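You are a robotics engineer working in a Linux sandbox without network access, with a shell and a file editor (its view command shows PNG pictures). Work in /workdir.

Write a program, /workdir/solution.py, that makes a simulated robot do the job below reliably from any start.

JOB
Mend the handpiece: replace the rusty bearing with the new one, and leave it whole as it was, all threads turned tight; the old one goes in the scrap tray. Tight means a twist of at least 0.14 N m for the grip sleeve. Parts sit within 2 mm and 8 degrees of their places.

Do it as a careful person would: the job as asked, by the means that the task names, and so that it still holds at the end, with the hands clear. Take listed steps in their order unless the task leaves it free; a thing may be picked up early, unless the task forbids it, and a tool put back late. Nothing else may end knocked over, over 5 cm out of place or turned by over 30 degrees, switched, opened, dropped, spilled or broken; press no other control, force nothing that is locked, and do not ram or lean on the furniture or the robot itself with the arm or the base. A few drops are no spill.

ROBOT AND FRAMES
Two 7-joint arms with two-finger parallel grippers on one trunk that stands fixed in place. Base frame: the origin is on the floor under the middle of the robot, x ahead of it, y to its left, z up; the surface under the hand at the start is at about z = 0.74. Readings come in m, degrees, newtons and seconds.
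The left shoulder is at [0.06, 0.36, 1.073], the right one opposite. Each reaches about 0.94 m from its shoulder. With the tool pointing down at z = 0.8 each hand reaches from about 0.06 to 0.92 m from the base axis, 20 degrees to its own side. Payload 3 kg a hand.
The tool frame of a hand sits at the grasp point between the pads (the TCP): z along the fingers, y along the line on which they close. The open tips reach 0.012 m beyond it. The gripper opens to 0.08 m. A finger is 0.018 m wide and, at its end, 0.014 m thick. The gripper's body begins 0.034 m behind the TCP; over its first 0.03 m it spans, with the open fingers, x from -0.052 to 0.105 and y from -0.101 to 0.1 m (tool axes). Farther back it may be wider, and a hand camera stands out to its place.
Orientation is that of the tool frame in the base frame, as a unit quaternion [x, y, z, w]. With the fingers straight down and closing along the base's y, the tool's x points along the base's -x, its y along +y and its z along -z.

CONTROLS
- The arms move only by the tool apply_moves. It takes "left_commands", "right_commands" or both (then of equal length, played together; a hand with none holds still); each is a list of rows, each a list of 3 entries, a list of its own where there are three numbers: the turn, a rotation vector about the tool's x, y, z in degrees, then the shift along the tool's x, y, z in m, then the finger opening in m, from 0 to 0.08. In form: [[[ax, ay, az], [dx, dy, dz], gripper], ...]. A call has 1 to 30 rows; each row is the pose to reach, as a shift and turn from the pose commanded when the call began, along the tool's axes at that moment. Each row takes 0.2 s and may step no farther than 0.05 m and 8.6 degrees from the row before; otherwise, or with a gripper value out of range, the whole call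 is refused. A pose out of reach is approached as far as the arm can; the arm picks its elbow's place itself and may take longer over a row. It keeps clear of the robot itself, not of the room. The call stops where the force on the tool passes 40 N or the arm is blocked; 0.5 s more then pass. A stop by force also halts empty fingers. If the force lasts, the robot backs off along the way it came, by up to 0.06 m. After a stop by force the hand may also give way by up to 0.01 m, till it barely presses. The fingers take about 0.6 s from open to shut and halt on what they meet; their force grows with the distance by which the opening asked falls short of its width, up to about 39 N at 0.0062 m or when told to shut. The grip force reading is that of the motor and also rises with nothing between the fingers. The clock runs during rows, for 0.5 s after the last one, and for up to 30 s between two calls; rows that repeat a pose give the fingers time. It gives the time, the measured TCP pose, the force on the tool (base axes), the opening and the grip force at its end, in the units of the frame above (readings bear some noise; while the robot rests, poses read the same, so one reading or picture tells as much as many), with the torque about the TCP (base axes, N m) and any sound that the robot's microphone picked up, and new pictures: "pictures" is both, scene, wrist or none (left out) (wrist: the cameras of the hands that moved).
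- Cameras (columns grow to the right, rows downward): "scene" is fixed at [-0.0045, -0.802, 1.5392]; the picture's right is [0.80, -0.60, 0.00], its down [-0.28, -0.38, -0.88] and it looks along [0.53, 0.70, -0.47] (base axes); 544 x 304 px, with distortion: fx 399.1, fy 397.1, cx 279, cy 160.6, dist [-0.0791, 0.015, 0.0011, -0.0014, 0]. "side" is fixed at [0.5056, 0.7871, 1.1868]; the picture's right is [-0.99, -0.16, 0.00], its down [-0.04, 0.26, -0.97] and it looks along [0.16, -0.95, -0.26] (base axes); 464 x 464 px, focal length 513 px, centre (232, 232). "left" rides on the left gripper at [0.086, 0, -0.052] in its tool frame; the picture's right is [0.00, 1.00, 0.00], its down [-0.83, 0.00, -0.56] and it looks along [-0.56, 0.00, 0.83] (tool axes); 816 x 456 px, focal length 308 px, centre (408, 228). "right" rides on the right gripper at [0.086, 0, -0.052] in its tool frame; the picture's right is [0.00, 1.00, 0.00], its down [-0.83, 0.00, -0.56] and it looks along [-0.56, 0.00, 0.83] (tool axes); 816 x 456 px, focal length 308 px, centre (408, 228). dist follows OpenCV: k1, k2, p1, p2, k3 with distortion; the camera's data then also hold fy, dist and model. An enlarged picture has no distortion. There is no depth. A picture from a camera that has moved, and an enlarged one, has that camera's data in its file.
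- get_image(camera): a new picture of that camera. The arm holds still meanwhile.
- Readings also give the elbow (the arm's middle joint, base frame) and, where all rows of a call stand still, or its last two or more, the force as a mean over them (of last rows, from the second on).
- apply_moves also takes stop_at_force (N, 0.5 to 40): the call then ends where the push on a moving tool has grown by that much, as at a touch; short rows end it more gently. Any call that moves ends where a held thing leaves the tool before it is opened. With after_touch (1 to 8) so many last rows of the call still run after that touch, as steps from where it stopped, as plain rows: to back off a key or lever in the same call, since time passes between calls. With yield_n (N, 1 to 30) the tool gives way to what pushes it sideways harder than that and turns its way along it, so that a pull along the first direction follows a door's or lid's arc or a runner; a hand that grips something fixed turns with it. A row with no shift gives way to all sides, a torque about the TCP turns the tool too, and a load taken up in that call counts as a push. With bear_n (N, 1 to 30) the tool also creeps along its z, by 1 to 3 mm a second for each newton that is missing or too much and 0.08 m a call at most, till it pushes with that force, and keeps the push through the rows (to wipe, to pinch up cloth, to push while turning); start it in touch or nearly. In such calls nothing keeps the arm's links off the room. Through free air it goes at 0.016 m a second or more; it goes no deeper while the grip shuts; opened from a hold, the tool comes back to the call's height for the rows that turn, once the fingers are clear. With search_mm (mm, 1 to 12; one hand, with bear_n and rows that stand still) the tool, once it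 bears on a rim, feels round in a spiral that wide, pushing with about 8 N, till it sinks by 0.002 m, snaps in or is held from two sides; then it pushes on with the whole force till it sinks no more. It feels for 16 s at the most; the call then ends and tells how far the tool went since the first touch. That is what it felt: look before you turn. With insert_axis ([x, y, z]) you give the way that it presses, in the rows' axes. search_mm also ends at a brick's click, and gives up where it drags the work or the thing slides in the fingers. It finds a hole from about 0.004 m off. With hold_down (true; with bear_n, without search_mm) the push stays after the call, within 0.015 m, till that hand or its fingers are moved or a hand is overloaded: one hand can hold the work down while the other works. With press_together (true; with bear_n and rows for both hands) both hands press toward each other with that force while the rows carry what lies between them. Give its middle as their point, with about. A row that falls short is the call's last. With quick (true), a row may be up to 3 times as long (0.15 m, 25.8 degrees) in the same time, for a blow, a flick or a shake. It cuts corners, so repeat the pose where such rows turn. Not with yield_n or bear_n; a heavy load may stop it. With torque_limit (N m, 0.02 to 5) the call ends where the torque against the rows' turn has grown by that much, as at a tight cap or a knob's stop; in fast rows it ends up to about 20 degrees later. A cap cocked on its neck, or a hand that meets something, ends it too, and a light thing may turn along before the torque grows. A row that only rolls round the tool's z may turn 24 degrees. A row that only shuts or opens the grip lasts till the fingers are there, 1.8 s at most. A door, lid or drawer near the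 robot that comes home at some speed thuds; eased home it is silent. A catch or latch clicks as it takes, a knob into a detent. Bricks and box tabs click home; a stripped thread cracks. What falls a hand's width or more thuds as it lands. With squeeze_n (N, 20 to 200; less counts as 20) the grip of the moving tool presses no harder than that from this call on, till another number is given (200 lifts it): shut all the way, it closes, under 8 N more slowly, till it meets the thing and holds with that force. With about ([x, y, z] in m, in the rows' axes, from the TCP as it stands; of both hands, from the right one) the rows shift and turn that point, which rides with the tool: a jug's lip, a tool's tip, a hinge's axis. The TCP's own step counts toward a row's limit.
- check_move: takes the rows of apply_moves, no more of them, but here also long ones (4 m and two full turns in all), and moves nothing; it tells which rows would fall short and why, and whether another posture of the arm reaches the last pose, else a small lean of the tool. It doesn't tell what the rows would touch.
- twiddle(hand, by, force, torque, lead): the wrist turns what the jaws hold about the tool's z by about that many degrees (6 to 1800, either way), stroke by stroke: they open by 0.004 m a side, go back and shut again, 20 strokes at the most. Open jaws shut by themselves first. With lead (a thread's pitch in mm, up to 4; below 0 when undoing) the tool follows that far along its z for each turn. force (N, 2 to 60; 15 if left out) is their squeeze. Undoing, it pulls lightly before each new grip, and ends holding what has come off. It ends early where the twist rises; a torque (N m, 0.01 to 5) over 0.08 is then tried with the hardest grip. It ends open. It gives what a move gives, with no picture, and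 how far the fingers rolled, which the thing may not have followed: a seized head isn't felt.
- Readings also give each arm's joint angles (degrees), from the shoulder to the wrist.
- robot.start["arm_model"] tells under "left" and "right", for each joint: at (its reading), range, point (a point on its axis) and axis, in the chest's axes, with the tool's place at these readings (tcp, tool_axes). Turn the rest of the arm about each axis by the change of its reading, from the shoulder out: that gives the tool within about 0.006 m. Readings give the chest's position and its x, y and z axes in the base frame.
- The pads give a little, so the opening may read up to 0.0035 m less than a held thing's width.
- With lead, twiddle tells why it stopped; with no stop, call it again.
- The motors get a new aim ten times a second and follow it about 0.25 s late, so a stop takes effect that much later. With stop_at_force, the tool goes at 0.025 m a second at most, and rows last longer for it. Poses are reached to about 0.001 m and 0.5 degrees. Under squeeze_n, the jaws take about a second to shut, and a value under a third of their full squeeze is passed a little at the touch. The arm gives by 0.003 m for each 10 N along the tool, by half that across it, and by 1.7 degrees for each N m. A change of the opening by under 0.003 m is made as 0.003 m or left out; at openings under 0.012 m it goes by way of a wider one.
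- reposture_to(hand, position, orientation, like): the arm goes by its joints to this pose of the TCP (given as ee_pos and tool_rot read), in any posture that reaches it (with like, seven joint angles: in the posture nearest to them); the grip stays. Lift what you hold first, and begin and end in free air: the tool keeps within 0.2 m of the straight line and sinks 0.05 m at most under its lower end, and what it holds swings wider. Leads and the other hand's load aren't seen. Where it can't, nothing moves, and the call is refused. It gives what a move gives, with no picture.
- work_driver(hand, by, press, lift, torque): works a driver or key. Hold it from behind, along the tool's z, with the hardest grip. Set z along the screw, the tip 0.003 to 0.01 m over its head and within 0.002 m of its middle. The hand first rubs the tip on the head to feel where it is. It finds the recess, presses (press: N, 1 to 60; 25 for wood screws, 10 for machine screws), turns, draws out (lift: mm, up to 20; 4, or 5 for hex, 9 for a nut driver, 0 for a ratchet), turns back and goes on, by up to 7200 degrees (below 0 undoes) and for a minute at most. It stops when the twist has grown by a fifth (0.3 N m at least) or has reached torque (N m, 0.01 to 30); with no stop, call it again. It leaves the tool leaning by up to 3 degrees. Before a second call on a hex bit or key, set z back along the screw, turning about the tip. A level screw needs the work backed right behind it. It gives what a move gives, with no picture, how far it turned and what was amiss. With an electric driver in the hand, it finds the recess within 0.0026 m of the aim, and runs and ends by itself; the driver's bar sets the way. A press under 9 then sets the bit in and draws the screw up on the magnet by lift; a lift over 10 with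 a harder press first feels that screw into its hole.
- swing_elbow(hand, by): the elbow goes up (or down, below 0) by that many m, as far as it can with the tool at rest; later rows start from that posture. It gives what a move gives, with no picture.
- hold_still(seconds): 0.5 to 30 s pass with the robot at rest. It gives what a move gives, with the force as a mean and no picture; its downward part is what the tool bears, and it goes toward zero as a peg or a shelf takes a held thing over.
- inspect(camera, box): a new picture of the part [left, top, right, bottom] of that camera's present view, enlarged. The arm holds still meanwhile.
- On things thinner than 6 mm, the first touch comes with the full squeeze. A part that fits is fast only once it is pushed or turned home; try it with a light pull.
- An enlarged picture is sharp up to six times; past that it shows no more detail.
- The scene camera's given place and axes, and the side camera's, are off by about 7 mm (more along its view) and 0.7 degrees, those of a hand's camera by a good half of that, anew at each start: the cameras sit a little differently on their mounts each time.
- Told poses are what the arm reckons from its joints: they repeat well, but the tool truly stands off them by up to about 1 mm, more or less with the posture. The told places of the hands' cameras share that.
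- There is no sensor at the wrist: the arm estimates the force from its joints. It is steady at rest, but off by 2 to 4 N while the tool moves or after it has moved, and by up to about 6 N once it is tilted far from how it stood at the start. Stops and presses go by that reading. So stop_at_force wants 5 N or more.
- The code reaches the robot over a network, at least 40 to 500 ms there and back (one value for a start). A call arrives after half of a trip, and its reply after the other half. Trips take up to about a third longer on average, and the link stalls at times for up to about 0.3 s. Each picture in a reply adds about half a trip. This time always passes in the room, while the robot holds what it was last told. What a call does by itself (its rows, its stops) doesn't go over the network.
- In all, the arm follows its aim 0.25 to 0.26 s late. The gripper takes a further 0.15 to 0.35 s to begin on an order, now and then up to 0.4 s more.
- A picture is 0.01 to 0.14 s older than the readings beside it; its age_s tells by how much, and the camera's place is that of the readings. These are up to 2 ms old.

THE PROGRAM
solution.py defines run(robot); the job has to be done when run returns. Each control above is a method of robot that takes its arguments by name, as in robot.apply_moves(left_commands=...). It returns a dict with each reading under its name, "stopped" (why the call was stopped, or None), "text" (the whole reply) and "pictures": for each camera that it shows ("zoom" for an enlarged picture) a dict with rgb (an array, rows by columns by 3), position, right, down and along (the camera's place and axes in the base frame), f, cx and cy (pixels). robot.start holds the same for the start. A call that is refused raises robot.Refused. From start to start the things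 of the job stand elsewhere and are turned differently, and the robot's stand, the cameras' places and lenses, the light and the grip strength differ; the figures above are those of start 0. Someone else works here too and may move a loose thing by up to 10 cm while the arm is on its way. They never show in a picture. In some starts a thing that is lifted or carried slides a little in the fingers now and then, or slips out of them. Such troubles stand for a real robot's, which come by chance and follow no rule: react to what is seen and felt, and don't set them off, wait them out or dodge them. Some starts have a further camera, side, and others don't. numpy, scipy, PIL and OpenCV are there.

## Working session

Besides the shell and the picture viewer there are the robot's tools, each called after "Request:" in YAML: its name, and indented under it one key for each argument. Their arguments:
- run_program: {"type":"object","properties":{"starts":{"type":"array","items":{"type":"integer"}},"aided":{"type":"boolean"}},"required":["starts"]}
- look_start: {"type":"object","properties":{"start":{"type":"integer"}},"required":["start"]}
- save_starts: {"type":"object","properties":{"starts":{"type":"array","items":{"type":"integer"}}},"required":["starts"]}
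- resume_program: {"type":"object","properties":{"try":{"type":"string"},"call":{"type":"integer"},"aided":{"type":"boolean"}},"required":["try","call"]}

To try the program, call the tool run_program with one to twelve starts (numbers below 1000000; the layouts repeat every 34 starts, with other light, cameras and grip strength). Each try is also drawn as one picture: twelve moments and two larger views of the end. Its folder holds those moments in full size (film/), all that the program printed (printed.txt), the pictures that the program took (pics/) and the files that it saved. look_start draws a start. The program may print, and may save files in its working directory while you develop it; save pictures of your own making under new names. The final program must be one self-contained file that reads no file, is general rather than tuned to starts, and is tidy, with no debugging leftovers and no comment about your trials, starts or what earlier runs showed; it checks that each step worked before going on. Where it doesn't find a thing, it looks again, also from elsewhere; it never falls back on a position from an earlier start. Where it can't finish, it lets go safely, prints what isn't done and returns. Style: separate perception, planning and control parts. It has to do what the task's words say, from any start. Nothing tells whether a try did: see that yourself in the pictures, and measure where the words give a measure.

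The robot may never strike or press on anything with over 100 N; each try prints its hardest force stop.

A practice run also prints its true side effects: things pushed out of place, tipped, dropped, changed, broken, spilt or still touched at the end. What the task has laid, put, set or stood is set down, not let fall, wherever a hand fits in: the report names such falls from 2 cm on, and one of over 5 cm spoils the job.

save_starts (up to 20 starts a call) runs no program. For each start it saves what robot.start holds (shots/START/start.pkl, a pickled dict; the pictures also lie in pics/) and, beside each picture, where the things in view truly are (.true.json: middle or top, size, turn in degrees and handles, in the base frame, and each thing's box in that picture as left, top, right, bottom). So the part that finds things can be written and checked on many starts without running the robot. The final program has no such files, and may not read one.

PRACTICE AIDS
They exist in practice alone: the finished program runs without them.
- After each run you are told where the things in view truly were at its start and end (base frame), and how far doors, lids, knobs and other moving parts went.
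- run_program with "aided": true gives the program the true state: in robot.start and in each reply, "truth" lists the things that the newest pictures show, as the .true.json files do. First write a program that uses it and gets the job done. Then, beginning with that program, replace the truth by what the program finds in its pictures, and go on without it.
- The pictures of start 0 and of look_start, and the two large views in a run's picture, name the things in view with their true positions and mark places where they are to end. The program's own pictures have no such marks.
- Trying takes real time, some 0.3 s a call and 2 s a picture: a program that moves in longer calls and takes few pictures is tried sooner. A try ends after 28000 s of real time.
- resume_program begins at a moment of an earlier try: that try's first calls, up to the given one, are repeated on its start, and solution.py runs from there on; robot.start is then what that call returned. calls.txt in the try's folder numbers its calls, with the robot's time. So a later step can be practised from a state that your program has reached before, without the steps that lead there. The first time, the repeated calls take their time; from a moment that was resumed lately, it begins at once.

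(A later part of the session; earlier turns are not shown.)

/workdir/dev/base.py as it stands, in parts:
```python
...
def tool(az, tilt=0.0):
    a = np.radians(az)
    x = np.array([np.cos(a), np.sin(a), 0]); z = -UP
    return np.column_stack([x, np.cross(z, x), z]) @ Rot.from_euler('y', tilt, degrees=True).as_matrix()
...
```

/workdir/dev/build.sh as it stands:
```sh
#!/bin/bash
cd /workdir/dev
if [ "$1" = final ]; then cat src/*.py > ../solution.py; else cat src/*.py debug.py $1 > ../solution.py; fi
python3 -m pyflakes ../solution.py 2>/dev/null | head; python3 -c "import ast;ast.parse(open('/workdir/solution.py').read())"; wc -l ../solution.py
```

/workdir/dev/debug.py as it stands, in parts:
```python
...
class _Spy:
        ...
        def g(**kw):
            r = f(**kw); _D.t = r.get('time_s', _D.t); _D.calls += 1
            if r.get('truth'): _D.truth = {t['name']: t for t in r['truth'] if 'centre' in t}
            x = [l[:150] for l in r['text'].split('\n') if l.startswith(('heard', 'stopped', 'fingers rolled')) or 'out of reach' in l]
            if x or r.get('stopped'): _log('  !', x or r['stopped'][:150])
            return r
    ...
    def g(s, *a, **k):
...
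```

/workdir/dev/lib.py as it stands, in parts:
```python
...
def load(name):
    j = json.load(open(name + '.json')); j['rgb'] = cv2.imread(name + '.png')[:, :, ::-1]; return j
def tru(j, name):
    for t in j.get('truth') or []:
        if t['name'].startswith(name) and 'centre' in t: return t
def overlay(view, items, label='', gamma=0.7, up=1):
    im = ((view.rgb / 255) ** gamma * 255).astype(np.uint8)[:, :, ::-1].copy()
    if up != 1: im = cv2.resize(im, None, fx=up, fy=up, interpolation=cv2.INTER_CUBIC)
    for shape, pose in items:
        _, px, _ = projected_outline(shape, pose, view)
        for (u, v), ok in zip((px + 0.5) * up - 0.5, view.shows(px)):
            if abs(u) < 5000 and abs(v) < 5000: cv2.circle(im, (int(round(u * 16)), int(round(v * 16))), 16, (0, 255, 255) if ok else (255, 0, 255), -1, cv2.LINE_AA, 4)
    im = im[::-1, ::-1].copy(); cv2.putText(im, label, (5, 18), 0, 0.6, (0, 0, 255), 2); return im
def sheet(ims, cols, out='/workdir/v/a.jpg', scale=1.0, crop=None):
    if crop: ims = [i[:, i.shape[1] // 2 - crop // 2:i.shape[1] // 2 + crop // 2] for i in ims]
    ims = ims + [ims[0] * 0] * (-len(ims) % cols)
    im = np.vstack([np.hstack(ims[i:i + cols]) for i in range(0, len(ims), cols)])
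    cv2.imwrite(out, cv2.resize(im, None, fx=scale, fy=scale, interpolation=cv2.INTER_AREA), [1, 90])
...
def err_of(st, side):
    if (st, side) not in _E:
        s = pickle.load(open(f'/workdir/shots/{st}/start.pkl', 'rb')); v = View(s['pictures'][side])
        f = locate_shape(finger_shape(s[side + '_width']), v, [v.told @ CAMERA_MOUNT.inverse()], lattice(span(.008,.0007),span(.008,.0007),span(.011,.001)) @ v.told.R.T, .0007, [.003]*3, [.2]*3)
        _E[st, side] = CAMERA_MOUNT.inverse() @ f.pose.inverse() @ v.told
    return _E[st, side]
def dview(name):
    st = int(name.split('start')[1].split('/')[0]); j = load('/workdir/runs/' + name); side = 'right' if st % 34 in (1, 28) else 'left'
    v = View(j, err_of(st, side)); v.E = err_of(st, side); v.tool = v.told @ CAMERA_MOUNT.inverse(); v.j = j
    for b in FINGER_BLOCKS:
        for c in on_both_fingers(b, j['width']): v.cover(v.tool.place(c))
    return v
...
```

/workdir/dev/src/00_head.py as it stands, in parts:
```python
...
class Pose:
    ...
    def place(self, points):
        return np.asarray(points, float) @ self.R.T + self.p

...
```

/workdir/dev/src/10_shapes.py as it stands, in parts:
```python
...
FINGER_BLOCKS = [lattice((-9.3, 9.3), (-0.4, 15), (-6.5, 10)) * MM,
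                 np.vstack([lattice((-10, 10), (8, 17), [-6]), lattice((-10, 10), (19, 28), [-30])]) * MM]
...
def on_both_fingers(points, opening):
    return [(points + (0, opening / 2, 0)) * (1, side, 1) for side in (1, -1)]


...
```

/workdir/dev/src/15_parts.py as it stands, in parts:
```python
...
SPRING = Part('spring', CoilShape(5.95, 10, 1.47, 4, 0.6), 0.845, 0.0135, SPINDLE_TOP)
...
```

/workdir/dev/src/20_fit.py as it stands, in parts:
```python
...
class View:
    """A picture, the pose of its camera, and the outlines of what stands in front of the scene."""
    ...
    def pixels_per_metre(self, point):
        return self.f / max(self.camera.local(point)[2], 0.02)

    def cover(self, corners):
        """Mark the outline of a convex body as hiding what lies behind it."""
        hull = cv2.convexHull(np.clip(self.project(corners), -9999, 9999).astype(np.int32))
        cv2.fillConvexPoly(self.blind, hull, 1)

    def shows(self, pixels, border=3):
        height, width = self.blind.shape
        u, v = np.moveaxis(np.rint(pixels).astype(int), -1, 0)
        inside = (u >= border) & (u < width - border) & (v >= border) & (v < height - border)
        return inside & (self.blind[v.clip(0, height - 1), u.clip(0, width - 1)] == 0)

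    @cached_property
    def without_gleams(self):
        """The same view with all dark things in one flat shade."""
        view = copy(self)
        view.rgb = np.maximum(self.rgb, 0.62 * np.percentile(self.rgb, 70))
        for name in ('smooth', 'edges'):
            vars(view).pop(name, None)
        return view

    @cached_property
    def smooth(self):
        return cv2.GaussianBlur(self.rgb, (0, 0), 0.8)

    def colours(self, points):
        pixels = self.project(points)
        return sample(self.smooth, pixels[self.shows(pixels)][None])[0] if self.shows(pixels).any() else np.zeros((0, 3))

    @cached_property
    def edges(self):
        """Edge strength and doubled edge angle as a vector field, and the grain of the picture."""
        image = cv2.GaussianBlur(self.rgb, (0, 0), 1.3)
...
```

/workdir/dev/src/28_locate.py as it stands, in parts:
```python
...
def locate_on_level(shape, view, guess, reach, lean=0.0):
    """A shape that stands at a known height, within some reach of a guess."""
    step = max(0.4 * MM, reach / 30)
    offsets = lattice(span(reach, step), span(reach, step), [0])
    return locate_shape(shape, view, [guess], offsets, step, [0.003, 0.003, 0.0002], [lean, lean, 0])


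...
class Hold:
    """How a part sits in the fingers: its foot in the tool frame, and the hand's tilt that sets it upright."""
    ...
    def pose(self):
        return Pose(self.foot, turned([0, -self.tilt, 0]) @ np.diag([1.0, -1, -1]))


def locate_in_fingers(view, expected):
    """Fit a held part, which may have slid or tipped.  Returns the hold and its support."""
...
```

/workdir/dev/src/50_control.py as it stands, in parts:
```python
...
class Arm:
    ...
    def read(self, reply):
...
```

```bash
cd /workdir; cat dev/src/60_job.py
```

```text
# ======================================================================================
# The job
# ======================================================================================

TILTS = (0, 8, -8, 15, -15, 22, -22, 28, 34)
RING_TILT = 30.0
SURE = 0.45             # support from which a fitted shape is believed
SEAT_TOLERANCE = 0.0012
TIGHTENING_TORQUE = 0.3
ATTEMPTS = 4


class Job:
    def __init__(self, robot):
        self.robot = robot
        self.arms = [Arm(robot, side) for side in ('left', 'right')]
        self.worker = self.arm = None       # the arm that works at the handpiece, and the one now in use
        self.bench = self.axis = self.post = None
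        self.seen_seat = {}                 # the height at which each part was seen in the whole handpiece

    # Getting to know the table

    def retire(self, arm):
        arm.travel(Stance(np.array([0.35, 0.45 * arm.limb.sign, 1.2]), arm.stance.azimuth))

    def use(self, arm):
        """Make an arm the one in use, with the other out of its way."""
        if arm is not self.arm:
            self.retire(next(other for other in self.arms if other is not arm))
            self.arm = arm

    def look_around(self, place, rolls=(90, 0, -90, -180)):
        """Pictures from high over a place, or from as near to it as the arm gets."""
        shoulder = self.arm.limb.shoulder
        outward = at_height(place - shoulder, 0)
        lookout = at_height(shoulder + unit(outward) * np.clip(norm(outward), 0.4, 0.68), 1.12)
        views = []
        for roll in rolls:
            self.arm.travel(Stance(lookout, self.arm.limb.azimuth_at(lookout, roll)))
            self.arm.check_mount()
            views.append(self.arm.look())
        return views

    def nearest_arm(self, place):
        return min(self.arms, key=lambda arm: norm(arm.limb.shoulder - place))

    def seek(self, name, finder, views, centre):
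        """Apply a finder to the pictures, adding some from other places until it finds its thing."""
        for offset in ((0, 0.2, 0), (0, -0.2, 0), (-0.2, 0, 0), None):
            found = finder(views)
            if found is not None:
                return found
            if offset is not None:
                self.use(self.nearest_arm(centre + offset))
                views += self.look_around(centre + offset)
        raise Trouble(f'the {name} is nowhere to be seen')

    def survey(self):
        ahead = np.array([0.7, 0, TABLE_Z])
        views = [arm.view_of(self.robot.start['pictures'][arm.side]) for arm in self.arms]
        plate = self.seek('fixture', lambda seen: find_rectangle(seen, ahead, 0.5, is_blue, PLATE_SIZE), views, ahead)
        self.worker = self.nearest_arm(plate.p)
        self.use(self.worker)
        views += self.look_around(plate.p)
        tray, block = (self.seek(name, lambda seen: find_rectangle(seen, plate.p, 0.5, test, size), views, plate.p)
                       for name, test, size in (('tray', is_red, TRAY_SIZE), ('bur block', is_wood, BLOCK_SIZE)))
        self.bench = Bench(plate, find_card(views, plate.p), tray, block, TopView(views, plate.p, 0.36, 3 * MM))
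        self.find_axis()
        if not self.identify(NEW_BEARING, find_small_things(views, plate.p, 0.35)):
            self.search(NEW_BEARING, plate.p)

    def find_axis(self):
        """Place the spindle by the nose cone, seen from three sides."""
        self.use(self.worker)
        arm, cone, views = self.arm, Pose(at_height(self.bench.plate.p, CONE.seat)), []
        for roll in (-170, -85, 0):
            arm.travel(Stance(at_height(cone.p, 0.95), arm.limb.azimuth_at(cone.p, roll)))
            view = arm.zoom(cone.place(CONE.shape.middle), 0.065)
            fit = locate_on_level(CONE.shape, view, cone, 0.012)
            if fit.support > SURE:
                cone = fit.pose
                views.append(view)
        if len(views) < 2:
            raise Trouble('the handpiece cannot be made out on its fixture')
        self.axis = at_height(cone.p + refine_shape(CONE.shape, views, cone, [0.002] * 3, [0, 0, 0]).pose.p, 0) / 2
        self.bench.plate = Pose(at_height(self.axis, TABLE_Z), self.bench.plate.R)
        self.post = self.stance_at_handpiece(LOWEST_TCP_OVER_SPINDLE, [0], swing=45)

    # Choosing stances

    def stance_at_handpiece(self, z, tilts, swing=0.0):
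        limb = self.worker.limb
        candidates = stances_over(limb, at_height(self.axis, z), tilts, limb.azimuth_at(self.axis, 0), swing)
        stance = choose_stance(limb, candidates, SLEEVE.opening, self.bench.obstacles(handpiece=False),
                               lambda stance: [stance.swung(angle, self.axis) for angle in {-swing, 0, swing}])
        if stance is None:
            raise Trouble('there is no room for the hand at the handpiece')
        return stance

    def stance_at(self, arm, place, tilts, part, without=None):
        candidates = stances_over(arm.limb, place, tilts, arm.limb.azimuth_at(place, 0))
        return choose_stance(arm.limb, candidates, part.opening, self.bench.obstacles(without=without or part))

    # Looking

    def height_on_handpiece(self, part, lowest, highest):
        """The height of a part's foot on the spindle, or None if it is not seen there."""
        self.use(self.worker)
        self.arm.set_jaws(part.opening)
        self.arm.travel(self.post.at_height(max(part.seat + part.shape.length + 0.03, 0.895)))
        middle = at_height(self.axis, (lowest + highest + part.shape.length) / 2)
        view = self.arm.zoom(middle, part.width + 0.8 * (highest - lowest + part.shape.length))
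        fit = locate_on_axis(SUNK_BUR if part is BUR else part.shape, view, self.axis, lowest, highest)
        return fit.pose.p[2] if fit.support > 0.3 else None

    def is_seated(self, part):
        height = self.height_on_handpiece(part, part.seat - 0.003, part.seat + 0.012)
        original = self.seen_seat[RUSTY_BEARING if part is NEW_BEARING else part]
        return height is not None and abs(height - original) < SEAT_TOLERANCE

    def sees_standing(self, part, guess, reach):
        """Look for a part that stands on the table, and note where it is."""
        view = self.arm.zoom(guess.place(part.shape.middle), 2 * reach + part.width + part.shape.length)
        fit = locate_on_level(part.shape, view, guess, reach)
        if fit.support > SURE:
            self.bench.loose[part] = fit.pose
        return fit.support > SURE

    def hover_to_see(self, place):
        """Bring the camera of the arm in use within good sight of a place on the table."""
        limb = self.arm.limb
        outward = at_height(place - limb.shoulder, 0)
        over = at_height(limb.shoulder + unit(outward) * min(norm(outward), 0.75), TRAVEL_Z)
        candidates = stances_over(limb, over, [0], limb.azimuth_at(over, 0))
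        stance = choose_stance(limb, candidates, self.arm.opening, self.bench.obstacles())
        self.arm.travel(stance or candidates[0].at_height(1.05))

    def identify(self, part, places):
        """Look closely at the places, one by one, until the part is found at one of them."""
        taken = [pose.p for other, pose in self.bench.loose.items() if other is not part]
        for place in [place for place in places if all(norm(place - other) > 0.015 for other in taken)][:5]:
            self.hover_to_see(place)
            if self.sees_standing(part, Pose(at_height(place, TABLE_Z)), 0.012):
                return True
        return False

    def search(self, part, near):
        self.hover_to_see(near)
        if self.identify(part, find_small_things([self.arm.look()], near, 0.15)):
            return
        if not self.identify(part, find_small_things(self.look_around(near), near, 0.4)):
            raise Trouble(f'the {part.name} is nowhere to be seen')

    def check_hold(self):
        """See how the part now sits in the fingers."""
        arm, hold = self.arm, self.arm.hold
        if not arm.grips(hold.part):
            raise Trouble(f'the {hold.part.name} is no longer in the fingers')
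        shape = hold.part.shape
        view = arm.zoom((arm.pose @ hold.pose).place(shape.middle), 0.008 + hold.part.width + shape.length)
        found, support = locate_in_fingers(view, hold)
        if support < 0.3:
            raise Trouble(f'the {hold.part.name} cannot be made out in the fingers')
        arm.hold = found
        return found

    # Taking and putting

    def grip(self, part, stance, foot):
        self.arm.set_jaws(part.opening)
        self.arm.settle(stance, 0.0005)
        self.arm.set_jaws(0.0)
        if not self.arm.grips(part):
            raise Trouble(f'the fingers did not close on the {part.name}')
        self.arm.hold = Hold(part, stance.pose.local(foot), stance.tilt)
        self.bench.loose.pop(part, None)

    def let_go(self):
        self.arm.set_jaws(self.arm.hold.part.opening)
        self.arm.hold = None

    def carrying_to(self, azimuth, foot):
        """The stance in which the held part stands upright with its foot at a place."""
        hold = self.arm.hold
        return Stance(foot, azimuth, hold.tilt).bringing(hold.foot, foot)

    def pick_up(self, part, arms=None):
        """Take a part that stands on the table, with the first of the arms that can get at it."""
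        for _ in range(ATTEMPTS):
            place = self.bench.loose[part].p
            options = ((arm, self.stance_at(arm, place + part.grip * UP, TILTS, part)) for arm in arms or [self.arm])
            arm, stance = next(((arm, stance) for arm, stance in options if stance), (None, None))
            if stance is None:
                raise Trouble(f'the {part.name} is out of reach')
            self.use(arm)
            arm.set_jaws(part.opening)
            arm.travel(stance.at_height(TABLE_Z + part.shape.length + 0.03))
            if self.sees_standing(part, self.bench.loose[part], 0.006):
                foot = self.bench.loose[part].p
                self.grip(part, above_surface(replace(stance, p=foot + part.grip * UP), TABLE_Z), foot)
                arm.move(arm.stance.raised(0.02), speed=0.01)
                return
            self.search(part, place)
        raise Trouble(f'the {part.name} is not where it was seen')

    def set_down(self, takers):
        """Stand the held part on a bare spot where the given arms can take it with the fingers upright."""
        arm, part = self.arm, self.arm.hold.part
        for spot in self.bench.free_spots(part, self.axis):
            place = spot + part.grip * UP
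            stances = [self.stance_at(arm, place, [arm.hold.tilt], part)]
            stances += [self.stance_at(taker, place, [0], part) for taker in takers]
            if all(stance and clearance(limb, stance, part.opening, self.bench.obstacles(part)) >= AMPLE_CLEARANCE
                   for limb, stance in zip([arm.limb] + [taker.limb for taker in takers], stances)):
                break
        else:
            raise Trouble(f'there is no room to set the {part.name} down')
        arm.travel(self.carrying_to(stances[0].azimuth, spot + 0.04 * UP))
        self.check_hold()
        stance = above_surface(self.carrying_to(stances[0].azimuth, spot - 0.0005 * UP), TABLE_Z - 0.001)
        arm.move(stance.raised(0.004), speed=0.015)
        arm.feel_down(stance.raised(-0.001), 3)
        arm.relax()
        self.let_go()
        self.bench.loose[part] = Pose(spot)
        arm.move(stance.at_height(TABLE_Z + part.shape.length + 0.03), speed=0.01)
        if not self.sees_standing(part, Pose(spot), 0.005):
            raise Trouble(f'the {part.name} does not stand where it was put')

    def find_again(self, name, test, size):
        """Look at the tray or the block from above, as it may have been moved."""
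        known = getattr(self.bench, name)
        self.hover_to_see(known.p)
        found = self.seek(name, lambda seen: find_rectangle(seen, known.p, 0.25, test, size), [self.arm.look()], known.p)
        setattr(self.bench, name, found)
        return found

    def stance_at_block(self, tilts):
        place = self.bench.block.place(HOLE_PLACES[1]) + (BUR.grip - HOLE_DEPTH) * UP
        stance = self.stance_at(self.worker, place, tilts, BUR)
        if stance is None:
            raise Trouble('the bur block is out of reach')
        return stance

    def stow_bur(self):
        """Stand the held bur in the middle hole of its block."""
        arm = self.arm
        self.find_again('block', is_wood, BLOCK_SIZE)
        azimuth = self.stance_at_block([arm.hold.tilt]).azimuth
        hole = self.bench.block.place(HOLE_PLACES[1])
        arm.travel(self.carrying_to(azimuth, hole + 0.02 * UP))
        self.check_hold()
        fit = locate_holes(arm.zoom(hole, 0.05), self.bench.block)
        if fit.support < SURE:
            raise Trouble('the holes of the bur block cannot be made out')
        self.bench.block = fit.pose
        hole = aim = fit.pose.place(HOLE_PLACES[1])
        for _ in range(8):
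            arm.settle(self.carrying_to(azimuth, aim + 0.003 * UP))
            if arm.feel_down(self.carrying_to(azimuth, aim - 0.004 * UP), 3.5, 0.001):
                break
            view = arm.zoom(hole, 0.04)
            tip = view.tool.place(locate_in_fingers(view, arm.hold)[0].foot)
            rim = locate_holes(view, self.bench.block).pose.place(HOLE_PLACES[1])
            aim = at_height(view.tool.place(arm.hold.foot), hole[2]) + rim - view.on_level(view.project(tip), hole[2])
            arm.move(arm.stance.raised(0.005))
        else:
            raise Trouble('the bur does not go into its hole')
        arm.feel_down(self.carrying_to(azimuth, aim - HOLE_DEPTH * UP), 3.5, 0.003)
        arm.relax()
        self.let_go()
        self.bench.loose[BUR] = Pose(hole - HOLE_DEPTH * UP)
        arm.move(arm.stance.raised(0.035), speed=0.01)
        if not self.sees_bur_in_block():
            raise Trouble('the bur does not stand in its block')

    def sees_bur_in_block(self):
        guess = Pose(self.bench.loose[BUR].p)
        fit = locate_on_level(SUNK_BUR, self.arm.zoom(guess.p + 0.035 * UP, 0.045), guess, 0.005, lean=3)
        if fit.support > SURE:
            self.bench.loose[BUR] = fit.pose
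        return fit.support > SURE

    def fetch_bur(self):
        stance = self.stance_at_block(TILTS)
        self.use(self.worker)
        self.arm.set_jaws(BUR.opening)
        self.arm.travel(stance.raised(0.035))
        if not self.sees_bur_in_block():
            raise Trouble('the bur is not in its block')
        bur = self.bench.loose[BUR]
        head = bur.place(BUR.grip * UP)
        self.grip(BUR, replace(stance, p=head), head - BUR.grip * UP)
        self.arm.move(self.arm.stance.raised(0.025), speed=0.005)

    def scrap(self):
        """Lay the held bearing on the floor of the tray."""
        arm, part = self.arm, self.arm.hold.part
        tray = self.find_again('tray', is_red, TRAY_SIZE)
        spots = tray.place(sorted(lattice(span(0.02, 0.01), span(0.01, 0.01), [0]), key=norm))
        candidates = [stance for tilt in TILTS for spot in spots for stance in stances_over(
            arm.limb, at_height(spot, TRAY_FLOOR + part.grip), [tilt], arm.limb.azimuth_at(spot, 0))]
        stance = choose_stance(arm.limb, candidates, part.width, self.bench.obstacles())
        if stance is None:
            raise Trouble('the tray is out of reach')
        spot = at_height(stance.p, TRAY_FLOOR)
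        arm.travel(stance.raised(0.05))
        hold = self.check_hold()
        rise = part.shape.radius * abs(np.sin(np.radians(stance.tilt - hold.tilt)))
        stance = above_surface(stance.bringing(hold.foot, spot + rise * UP), TRAY_FLOOR)
        arm.move(stance.raised(0.005), speed=0.015)
        arm.move(stance, speed=0.002, free=False)
        arm.set_jaws(part.width + 0.005)
        arm.hold = None
        arm.move(stance.raised(0.05), speed=0.01)
        if locate_on_level(part.shape, arm.zoom(spot, 0.06), Pose(spot), 0.015).support < 0.3:
            raise Trouble('the rusty bearing is not seen in the tray')

    # Work at the handpiece

    def ring_stance(self, z, swing=0.0):
        """The tilted stance in which the fingertips' lowest edge lies across the spindle at a height."""
        stance = self.stance_at_handpiece(z + 0.015, [RING_TILT], swing)
        return stance.bringing(tip_edge(RING_TILT), at_height(self.axis, z))

    def wring_off(self, part, foot_z):
        arm = self.arm
        stance = self.post.at_height(max(foot_z + part.grip, LOWEST_TCP_OVER_SPINDLE))
        self.grip(part, stance, at_height(self.axis, foot_z))
        clear_z = stance.p[2] + SPINDLE_TOP - foot_z + 0.003
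        arm.wring(stance, self.axis, 40, clear_z, 0.000035)
        for _ in range(3):
            if arm.pose.p[2] < clear_z - 0.002:
                arm.wring(stance, self.axis, 40, arm.aim.p[2] + 0.004, 0.000035)

    def take_off(self, part):
        """Take a part off the handpiece and lift it clear."""
        arm, foot = self.arm, at_height(self.axis, part.seat)
        stance = self.post.at_height(part.seat + part.grip)
        if part is BUR:
            stance = self.stance_at_handpiece(stance.p[2], [self.stance_at_block(TILTS).tilt])
        if part is RUSTY_BEARING:
            stance = self.ring_stance(part.seat - 0.002, swing=24)
            self.grip(part, stance.bringing(tip_edge(RING_TILT), at_height(self.axis, part.seat - 0.002)
                                            - MM * towards(stance.azimuth)), foot)
            arm.wring(arm.stance, self.axis, 24, arm.aim.p[2] + 0.022, 0.00004)
            arm.relax()
            self.let_go()
            height = self.height_on_handpiece(part, part.seat - 0.002, part.seat + 0.026)
            if height is None or height + part.grip < LOWEST_TCP_OVER_SPINDLE - 0.001:
                raise Trouble('the rusty bearing has not come up the spindle')
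            self.wring_off(part, height)
        elif part is FRONT_BEARING:
            self.wring_off(part, part.seat)
        else:
            self.grip(part, stance, foot)
            if part is SLEEVE and not any('come off' in (arm.twiddle(by=-1800, lead=-1.0) or '') for _ in range(4)):
                raise Trouble('the grip sleeve does not come off its thread')
            stance = arm.stance
            arm.move(stance.raised(0.02), speed=0.002, free=False)
        arm.move(arm.stance.at_height(max(part.mouth, SPINDLE_TOP) + part.grip + 0.01), speed=0.008)
        self.check_hold()

    def enter(self, part):
        """Bring the held part over the spindle and start it on.  Returns the stance with its foot at the seat."""
        arm = self.arm
        azimuth = self.post.azimuth
        if abs(arm.hold.tilt) > 4:
            azimuth = self.stance_at_handpiece(part.seat + part.grip, [arm.hold.tilt]).azimuth
        tight = part in (NEW_BEARING, FRONT_BEARING)
        for attempt in range(7):
            over = at_height(self.axis, max(part.mouth, SPINDLE_TOP) + 0.006)
            arm.travel(self.carrying_to(azimuth, over))
            self.check_hold()
            over += (attempt > 1) * MM * towards(azimuth + 180 * attempt + 90 * (attempt // 4))
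            arm.settle(self.carrying_to(azimuth, over))
            seated = self.carrying_to(azimuth, at_height(over, part.seat))
            stance_for = lambda foot_z: seated.raised(foot_z - part.seat)
            if tight:
                arm.move(stance_for(SPINDLE_TOP + 0.001), speed=0.003)
                arm.wring(seated, self.axis, 40, stance_for(SPINDLE_TOP - 0.009).p[2], 0.00002)
                if arm.pose.p[2] < stance_for(SPINDLE_TOP - 0.002).p[2]:
                    return seated
            elif arm.feel_down(stance_for(max(min(part.mouth, SPINDLE_TOP) - 0.005, part.seat + 0.006)), 6, 0.002):
                return seated
            arm.move(stance_for(over[2]), speed=0.005)
        raise Trouble(f'the {part.name} does not go onto the spindle')

    def press_bearing_home(self):
        arm = self.arm
        arm_z = arm.pose.p[2] + 0.008
        stance = self.ring_stance(NEW_BEARING.seat + NEW_BEARING.shape.length)
        arm.travel(stance.at_height(SPINDLE_TOP + 0.02))
        arm.set_jaws(0.0095)
        arm.settle(stance.at_height(SPINDLE_TOP + 0.02))
        arm.move(stance.at_height(max(stance.p[2], arm_z) + 0.004), speed=0.008)
        arm.feel_down(stance.raised(-0.003), 30, 0.003)
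        arm.move(stance.raised(0.02), speed=0.006)

    def put_on(self, part):
        arm = self.arm
        seated = self.enter(part)
        if part is NEW_BEARING:
            arm.wring(seated, self.axis, 40, LOWEST_TCP_OVER_SPINDLE, 0.000035)
        elif part is FRONT_BEARING:
            arm.wring(seated, self.axis, 40, seated.p[2] - 0.007, 0.00003)
        elif part is SLEEVE:
            arm.feel_down(seated, 5, 0.003)
            if not any('torque asked' in (arm.twiddle(by=1800, lead=1.0, torque=TIGHTENING_TORQUE) or '')
                       for _ in range(4)):
                raise Trouble('the grip sleeve does not come tight')
        elif part in (CONE, BUR):
            arm.feel_down(seated.raised(-0.005), 32 if part is CONE else 22, 0.002, until_sound=True)
        else:
            arm.feel_down(seated.at_height(max(seated.p[2], LOWEST_TCP_OVER_SPINDLE)), 4, 0.004)
        arm.relax()
        self.let_go()
        if part is NEW_BEARING:
            self.press_bearing_home()
        if not self.is_seated(part):
            raise Trouble(f'the {part.name} is not home')

    # The steps

    def remove(self, part):
        self.seen_seat[part] = self.height_on_handpiece(part, part.seat - 0.003, part.seat + 0.003) or part.seat
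        self.take_off(part)
        if part is BUR:
            self.stow_bur()
        elif part is RUSTY_BEARING:
            self.scrap()
        else:
            self.set_down([])

    def refit(self, part):
        if part is BUR:
            self.fetch_bur()
        else:
            self.pick_up(part, [self.worker] + [arm for arm in self.arms if arm is not self.worker])
            if self.arm is not self.worker or abs(self.arm.hold.tilt) > 4:
                self.set_down([self.worker])
                self.pick_up(part, [self.worker])
        self.put_on(part)

    def run(self):
        self.survey()
        for part in (BUR, CONE, SLEEVE, FRONT_BEARING, SPRING, SPACER, RUSTY_BEARING):
            self.remove(part)
        for part in (NEW_BEARING, SPACER, SPRING, FRONT_BEARING, SLEEVE, CONE, BUR):
            self.refit(part)
        self.retire(self.arm)


def run(robot):
    try:
        Job(robot).run()
    except Trouble as trouble:
        print('not done:', trouble)
```

```bash
cd /workdir; cat dev/lib.py dev/t2.py ov.py last.sh; ls runs; nproc; free -g
```

```text
import glob, json, pickle, os
_d = os.path.dirname(os.path.abspath(__file__))
exec(compile(''.join(open(f).read() for f in sorted(glob.glob(_d + '/src/*.py'))), 'sol', 'exec'))
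np.set_printoptions(precision=3, suppress=True, linewidth=170)
def load(name):
    j = json.load(open(name + '.json')); j['rgb'] = cv2.imread(name + '.png')[:, :, ::-1]; return j
def tru(j, name):
    for t in j.get('truth') or []:
        if t['name'].startswith(name) and 'centre' in t: return t
def overlay(view, items, label='', gamma=0.7, up=1):
    im = ((view.rgb / 255) ** gamma * 255).astype(np.uint8)[:, :, ::-1].copy()
    if up != 1: im = cv2.resize(im, None, fx=up, fy=up, interpolation=cv2.INTER_CUBIC)
    for shape, pose in items:
        _, px, _ = projected_outline(shape, pose, view)
        for (u, v), ok in zip((px + 0.5) * up - 0.5, view.shows(px)):
            if abs(u) < 5000 and abs(v) < 5000: cv2.circle(im, (int(round(u * 16)), int(round(v * 16))), 16, (0, 255, 255) if ok else (255, 0, 255), -1, cv2.LINE_AA, 4)
    im = im[::-1, ::-1].copy(); cv2.putText(im, label, (5, 18), 0, 0.6, (0, 0, 255), 2); return im
def sheet(ims, cols, out='/workdir/v/a.jpg', scale=1.0, crop=None):
    if crop: ims = [i[:, i.shape[1] // 2 - crop // 2:i.shape[1] // 2 + crop // 2] for i in ims]
    ims = ims + [ims[0] * 0] * (-len(ims) % cols)
    im = np.vstack([np.hstack(ims[i:i + cols]) for i in range(0, len(ims), cols)])
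    cv2.imwrite(out, cv2.resize(im, None, fx=scale, fy=scale, interpolation=cv2.INTER_AREA), [1, 90])
from scipy.spatial import cKDTree
def bundle(build, x0, sd, iters=8, radii=(6, 5, 4, 3, 2, 2, 1.5, 1.5)):
    """build(x) -> list of (view, mount, shape, pose). Gauss-Newton on edge matches."""
    x = np.array(x0, float); x0 = x.copy(); sd = np.array(sd, float)
    def outl(item):
        v, m, s, p = item; v.camera = v.told @ m; return projected_outline(s, p, v)[1:]
    for r in radii[:iters]:
        M = []
        for it in build(x):
            px, n = outl(it); ok = it[0].shows(px); px, n = px[ok], n[ok]
            g, w = match_edges(it[0], px, n, r); M.append((px, n, g, w))
        def res(x):
            o = []
            for it, (px, n, g, w) in zip(build(x), M):
                q, m = outl(it)
                k = cKDTree(np.c_[q, 6 * (m[:, 0]**2 - m[:, 1]**2), 12 * m[:, 0] * m[:, 1]]).query(np.c_[px, 6 * (n[:, 0]**2 - n[:, 1]**2), 12 * n[:, 0] * n[:, 1]])[1]
                mm = m[k] * np.sign((m[k] * n).sum(1))[:, None]
                o.append(((q[k] - px) * unit(n + mm)).sum(1))
            return np.concatenate(o)
        g = np.concatenate([m[2] for m in M]); w = np.concatenate([m[3] for m in M])
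        J = np.zeros((len(g), len(x)))
        for i in np.nonzero(sd)[0]:
            h = 0.02; d = np.eye(len(x))[i] * h; c = (res(x + d) - res(x - d)) / (2 * h); c[np.abs(c) > 60] = 0; J[:, i] = c * sd[i]
        st = np.zeros(len(x)); mv = (x - x0) / np.maximum(sd, 1e-9)
        for _ in range(4):
            t = 0.25 * w / (1 + ((g - J @ st) / (0.4 * r)) ** 2) ** 2
            st = np.linalg.solve(J.T @ (J * t[:, None]) + np.eye(len(x)), J.T @ (t * g) - mv)
        x = x + st * sd
    e = g - J @ st
    for it in build(x): outl(it)
    return x, np.mean(np.minimum(1.6 * w, 1) * np.exp(-0.5 * e ** 2)), np.median(np.abs(e))
def mount(x): return Pose(np.array(x[:3]) * MM, turned(x[3:6]))
def told_mount(st, side):
    s = pickle.load(open(f'/workdir/shots/{st}/start.pkl', 'rb'))
    return Pose(np.array(s[side + '_ee_pos']), Rotation.from_quat(s[side + '_tool_rot']).as_matrix()).inverse() @ View(s['pictures'][side]).told
_E = {}
def err_of(st, side):
    if (st, side) not in _E:
        s = pickle.load(open(f'/workdir/shots/{st}/start.pkl', 'rb')); v = View(s['pictures'][side])
        f = locate_shape(finger_shape(s[side + '_width']), v, [v.told @ CAMERA_MOUNT.inverse()], lattice(span(.008,.0007),span(.008,.0007),span(.011,.001)) @ v.told.R.T, .0007, [.003]*3, [.2]*3)
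        _E[st, side] = CAMERA_MOUNT.inverse() @ f.pose.inverse() @ v.told
    return _E[st, side]
def dview(name):
    st = int(name.split('start')[1].split('/')[0]); j = load('/workdir/runs/' + name); side = 'right' if st % 34 in (1, 28) else 'left'
    v = View(j, err_of(st, side)); v.E = err_of(st, side); v.tool = v.told @ CAMERA_MOUNT.inverse(); v.j = j
    for b in FINGER_BLOCKS:
        for c in on_both_fingers(b, j['width']): v.cover(v.tool.place(c))
    return v
def oview(run, n):
    d = pickle.load(open(glob.glob('/workdir/runs/%s*/o%03d.pkl' % (run, n))[0], 'rb')); R = d['told'][1]
    v = View(dict(rgb=cv2.imdecode(d['png'], -1), position=d['told'][0], right=R[:, 0], down=R[:, 1], along=R[:, 2], f=d['f'], cx=d['centre'][0] + .5, cy=d['centre'][1] + .5))
    v.camera = Pose(*d['camera']); v.blind = cv2.imdecode(d['blind'], -1); v.table_tint = d['tint']; v.truth = d['truth']; v.fit = Pose(*d['pose']); return v
from lib import *
V=[dview(f) for f in ['023_start16/spring_held','023_start16/spring_on','019_start0/spring_held','019_start6/spring_held']]
for n in (160,162,168):
    j=load('/workdir/runs/027_start0/pics/%d_zoom'%n); v=View(j,err_of(0,'left')); v.j={'truth':[{'name':'prel','centre':{160:[.69,.07,.85],162:[.731,.196,.792],168:[.718,.191,.745]}[n]}]}; 
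    if n==168: V.append(v)
ims=[]
import time
for v in V:
    s=SPRING.shape; g=Pose(np.array(tru(v.j,'prel')['centre'])-s.middle); t=time.time()
    f=locate_on_level(s,v,g,.005); print(f.support,(f.pose.p-g.p)*1e3,time.time()-t); ims.append(overlay(v,[(s,f.pose)]))
sheet(ims,5,crop=300)
import sys,glob,cv2,numpy as np
# ov.py rundir n n n ... : sheet of overlays, centre crops
d=glob.glob('/workdir/runs/'+sys.argv[1]+'*')[0]; ims=[]; w=456
for a in sys.argv[2:]:
    if a.startswith('w'): w=int(a[1:]); continue
    f=d+'/o%03d.jpg'%int(a) if a.isdigit() else glob.glob(d+'/pics/%03d_*.png'%int(a[1:]))[0]
    im=cv2.imread(f)
    if not a.isdigit(): im=im[::-1,::-1].copy(); cv2.putText(im,a,(190,22),0,.7,(0,0,255),2)
    im=cv2.resize(im,(816,456)); ims.append(im[:,408-w//2:408+w//2])
c=min(len(ims),1830//w); ims+=[ims[0]*0]*(-len(ims)%c)
cv2.imwrite('/workdir/v/a.jpg',np.vstack([np.hstack(ims[i:i+c]) for i in range(0,len(ims),c)]),[1,90])
#!/bin/bash
R=$(ls -d /workdir/runs/* | tail -1); echo $R; cat $R/printed.txt | cut -c1-${1:-220}
003_start0
004_start0
005_start0
006_start0
007_start0
008_start0
009_start0
010_start0
011_start0
012_start0
013_start0
014_start0
015_start0
016_start0
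017_start0
018_start0
019_start0
019_start16
019_start20
019_start34
019_start6
019_start7
020_start16
021_start16
022_start16
023_start16
024_start16
025_start16
026_start0
026_start1
026_start16
026_start22
026_start8
027_start0
2
               total        used        free      shared  buff/cache   available
Mem:               3           0           3           0           0           3
Swap:              0           0           0
```

```bash
cd /workdir/dev; python3 t2.py; python3 - <<'E'
from lib import *
V=[dview(f) for f in ['023_start16/spring_held','023_start16/spring_on','019_start0/spring_held','019_start6/spring_held']]
ims=[]
for v in V:
    print(v.f, v.rgb.shape, v.pixels_per_metre(np.array(tru(v.j,'prel')['centre'])))
    ims.append(overlay(v,[]))
for n in (160,162,168):
    j=load('/workdir/runs/027_start0/pics/%d_zoom'%n); v=View(j,err_of(0,'left')); ims.append(overlay(v,[])); print(v.f)
sheet(ims,4,out='/workdir/v/b.jpg',crop=420)
E
```

```text
0.35090367181558163 [ 0.898  0.434 -0.016] 0.22968721389770508
0.3255852631857218 [ 1.06  -0.308  0.   ] 0.21022844314575195
0.5706640201342068 [ 1.171 -0.128 -0.002] 0.2002723217010498
0.5397907222827855 [-1.469 -0.054 -0.01 ] 0.2053370475769043
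0.3232914143829527 [-2.968 -1.561 -0.004] 0.23882794380187988
1506.3 (456, 816, 3) 15613.965503604448
1849.6 (456, 816, 3) 12529.945059928787
1673.5 (456, 816, 3) 16416.05431112705
1653.8 (456, 816, 3) 15622.715618986082
1495.4
1734.8
1779.4
```

View /workdir/v/a.jpg

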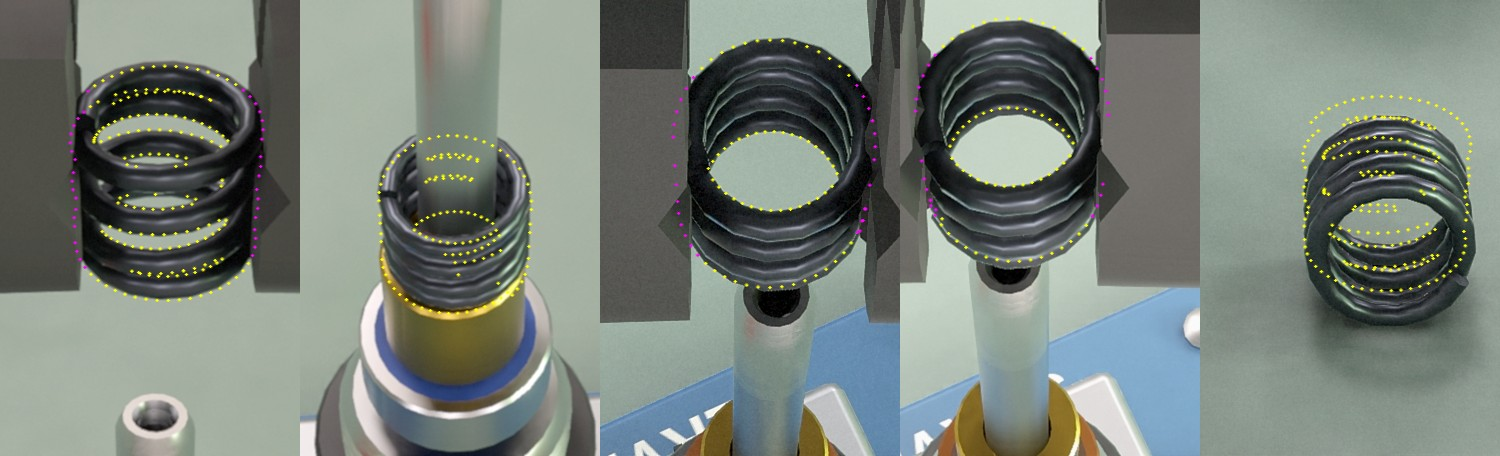

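View /workdir/v/b.jpg

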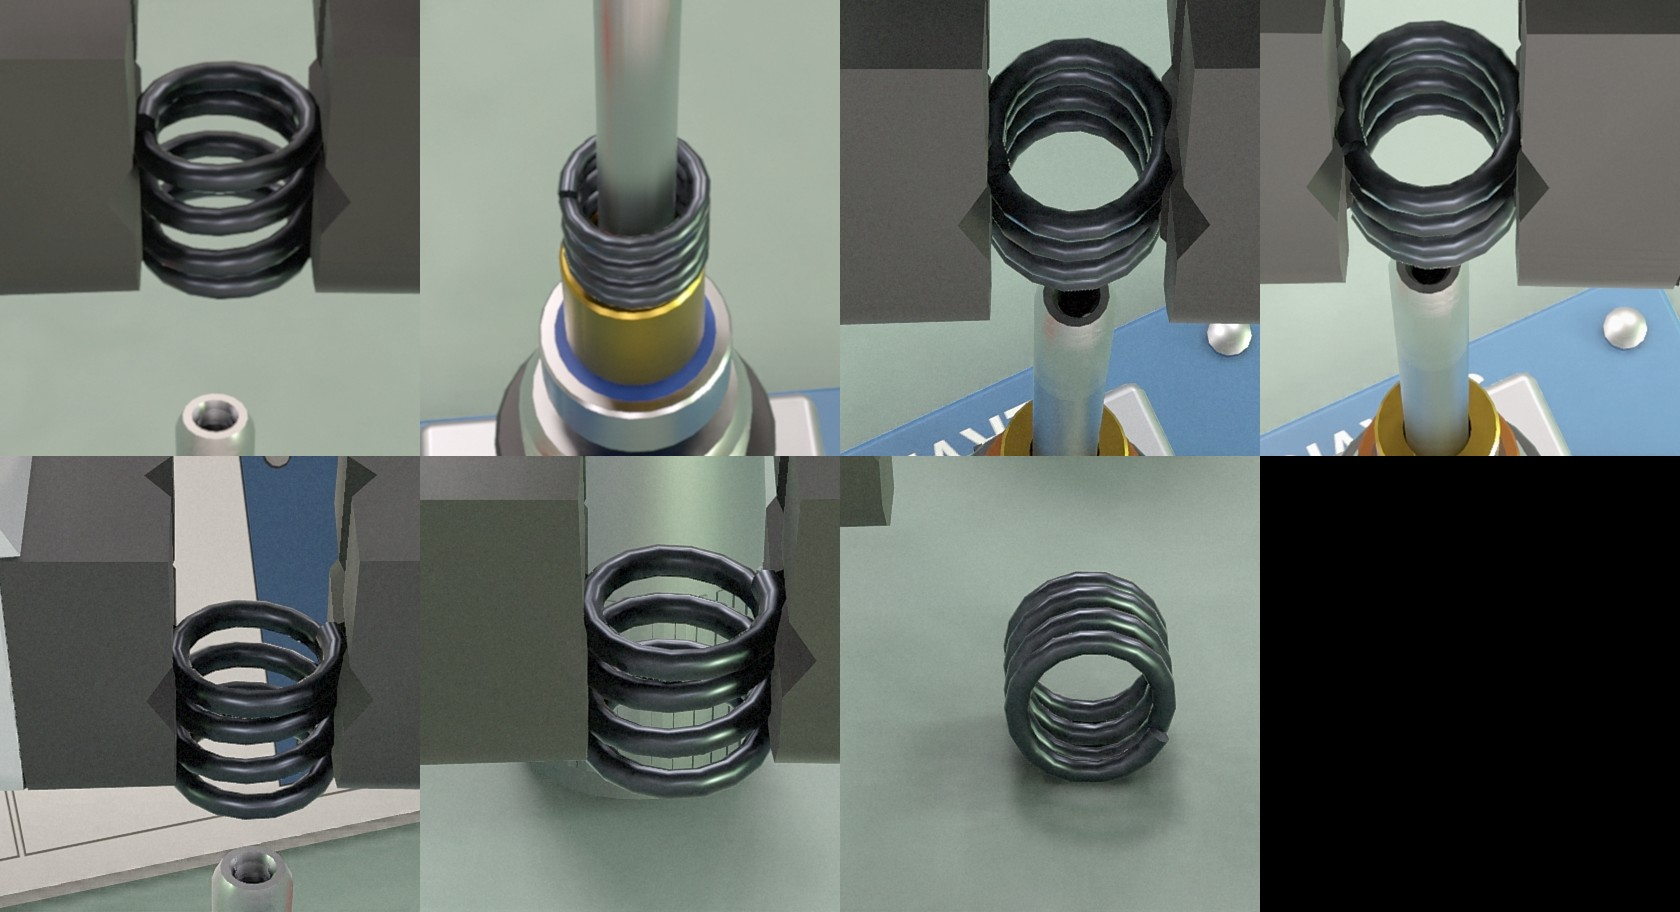

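```bash
cd /workdir/dev; python3 - <<'E'
import re
p='src/20_fit.py'; s=open(p).read()
old=s[s.index("    @cached_property\n    def without_gleams"):s.index("    @cached_property\n    def smooth")]
new='''    @cached_property
    def without_gleams(self):
        """The same view at half the size, with all dark things in one flat shade."""
        view = copy(self)
        flat = np.maximum(self.rgb, 0.62 * np.percentile(self.rgb, 70))
        view.rgb = cv2.resize(flat, None, fx=0.5, fy=0.5, interpolation=cv2.INTER_AREA)
        view.blind = self.blind[::2, ::2]
        view.f, view.centre = self.f / 2, (self.centre - 0.5) / 2
        for name in ('smooth', 'edges'):
            vars(view).pop(name, None)
        return view

'''
open(p,'w').write(s.replace(old,new))
E
cat > t2.py <<'E'
from lib import *
V=[dview(f) for f in ['023_start16/spring_held','023_start16/spring_on','019_start0/spring_held','019_start6/spring_held']]
for n in (168,):
    j=load('/workdir/runs/027_start0/pics/%d_zoom'%n); v=View(j,err_of(0,'left')); v.j={'truth':[{'name':'prel','centre':{160:[.69,.07,.85],162:[.731,.196,.792],168:[.718,.191,.745]}[n]}]}; 
    V.append(v)
ims=[]
import time
for v in V:
    s=SPRING.shape; g=Pose(np.array(tru(v.j,'prel')['centre'])-s.middle); t=time.time()
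    f=locate_on_level(s,v,g,.005); print(f.support,(f.pose.p-g.p)*1e3,time.time()-t); ims.append(overlay(v,[(s,f.pose)]))
for n in (160,162):
    j=load('/workdir/runs/027_start0/pics/%d_zoom'%n); v=View(j,err_of(0,'left'))
    for b in FINGER_BLOCKS:
        for c in on_both_fingers(b, 0.0105): v.cover(v.tool.place(c))
    t=time.time(); h,sup=locate_in_fingers(v,Hold(SPRING,np.array([0,0,.0135]),0)); print(h.foot*1e3,h.tilt,sup,time.time()-t); ims.append(overlay(v,[(s,v.tool@h.pose)]))
sheet(ims,4,crop=400)
E
python3 t2.py
```

```text
0.5143529968910084 [ 0.911  0.448 -0.023] 0.18954920768737793
0.42219216100341883 [ 0.993 -0.346  0.001] 0.17061495780944824
0.7109514000456858 [ 1.186 -0.11  -0.002] 0.15640544891357422
0.6294323498717086 [-1.298 -0.334  0.001] 0.15546727180480957
0.40818337034562907 [-3.201 -1.727 -0.004] 0.18943381309509277
[ 0.023 -0.313 15.368] -0.09701041823539153 0.5296254964707782 1.4504871368408203
[ 0.063 -0.096 15.184] -0.6309868215389512 0.7488274083633577 0.15071892738342285
```

View /workdir/v/a.jpg

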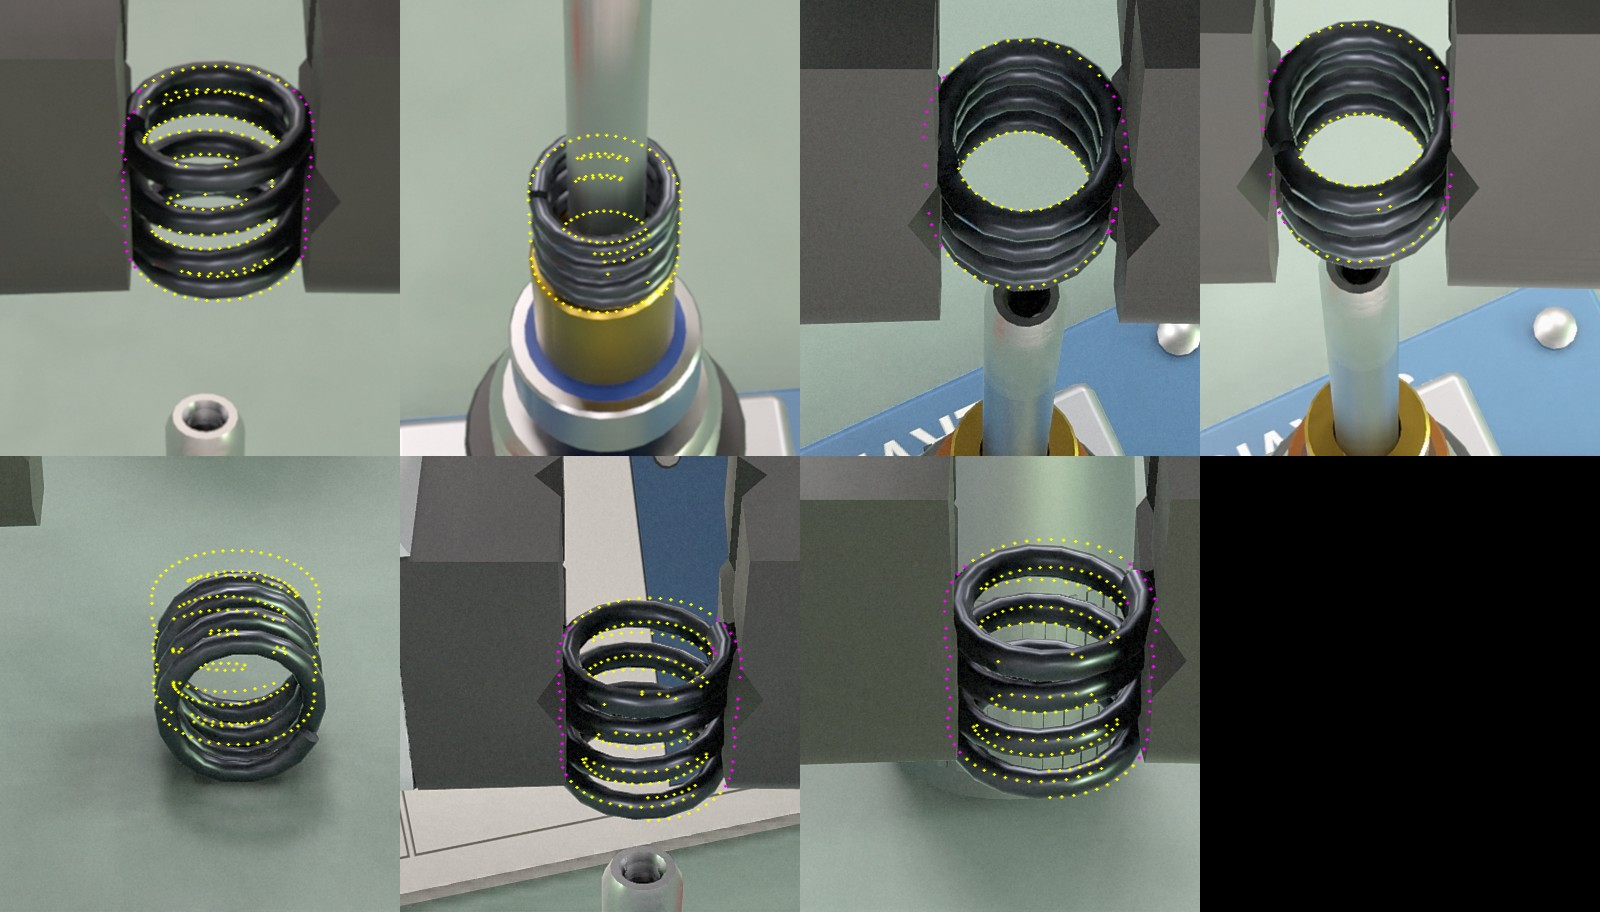

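```bash
cd /workdir; dev/build.sh
```

```text
1560 ../solution.py
```

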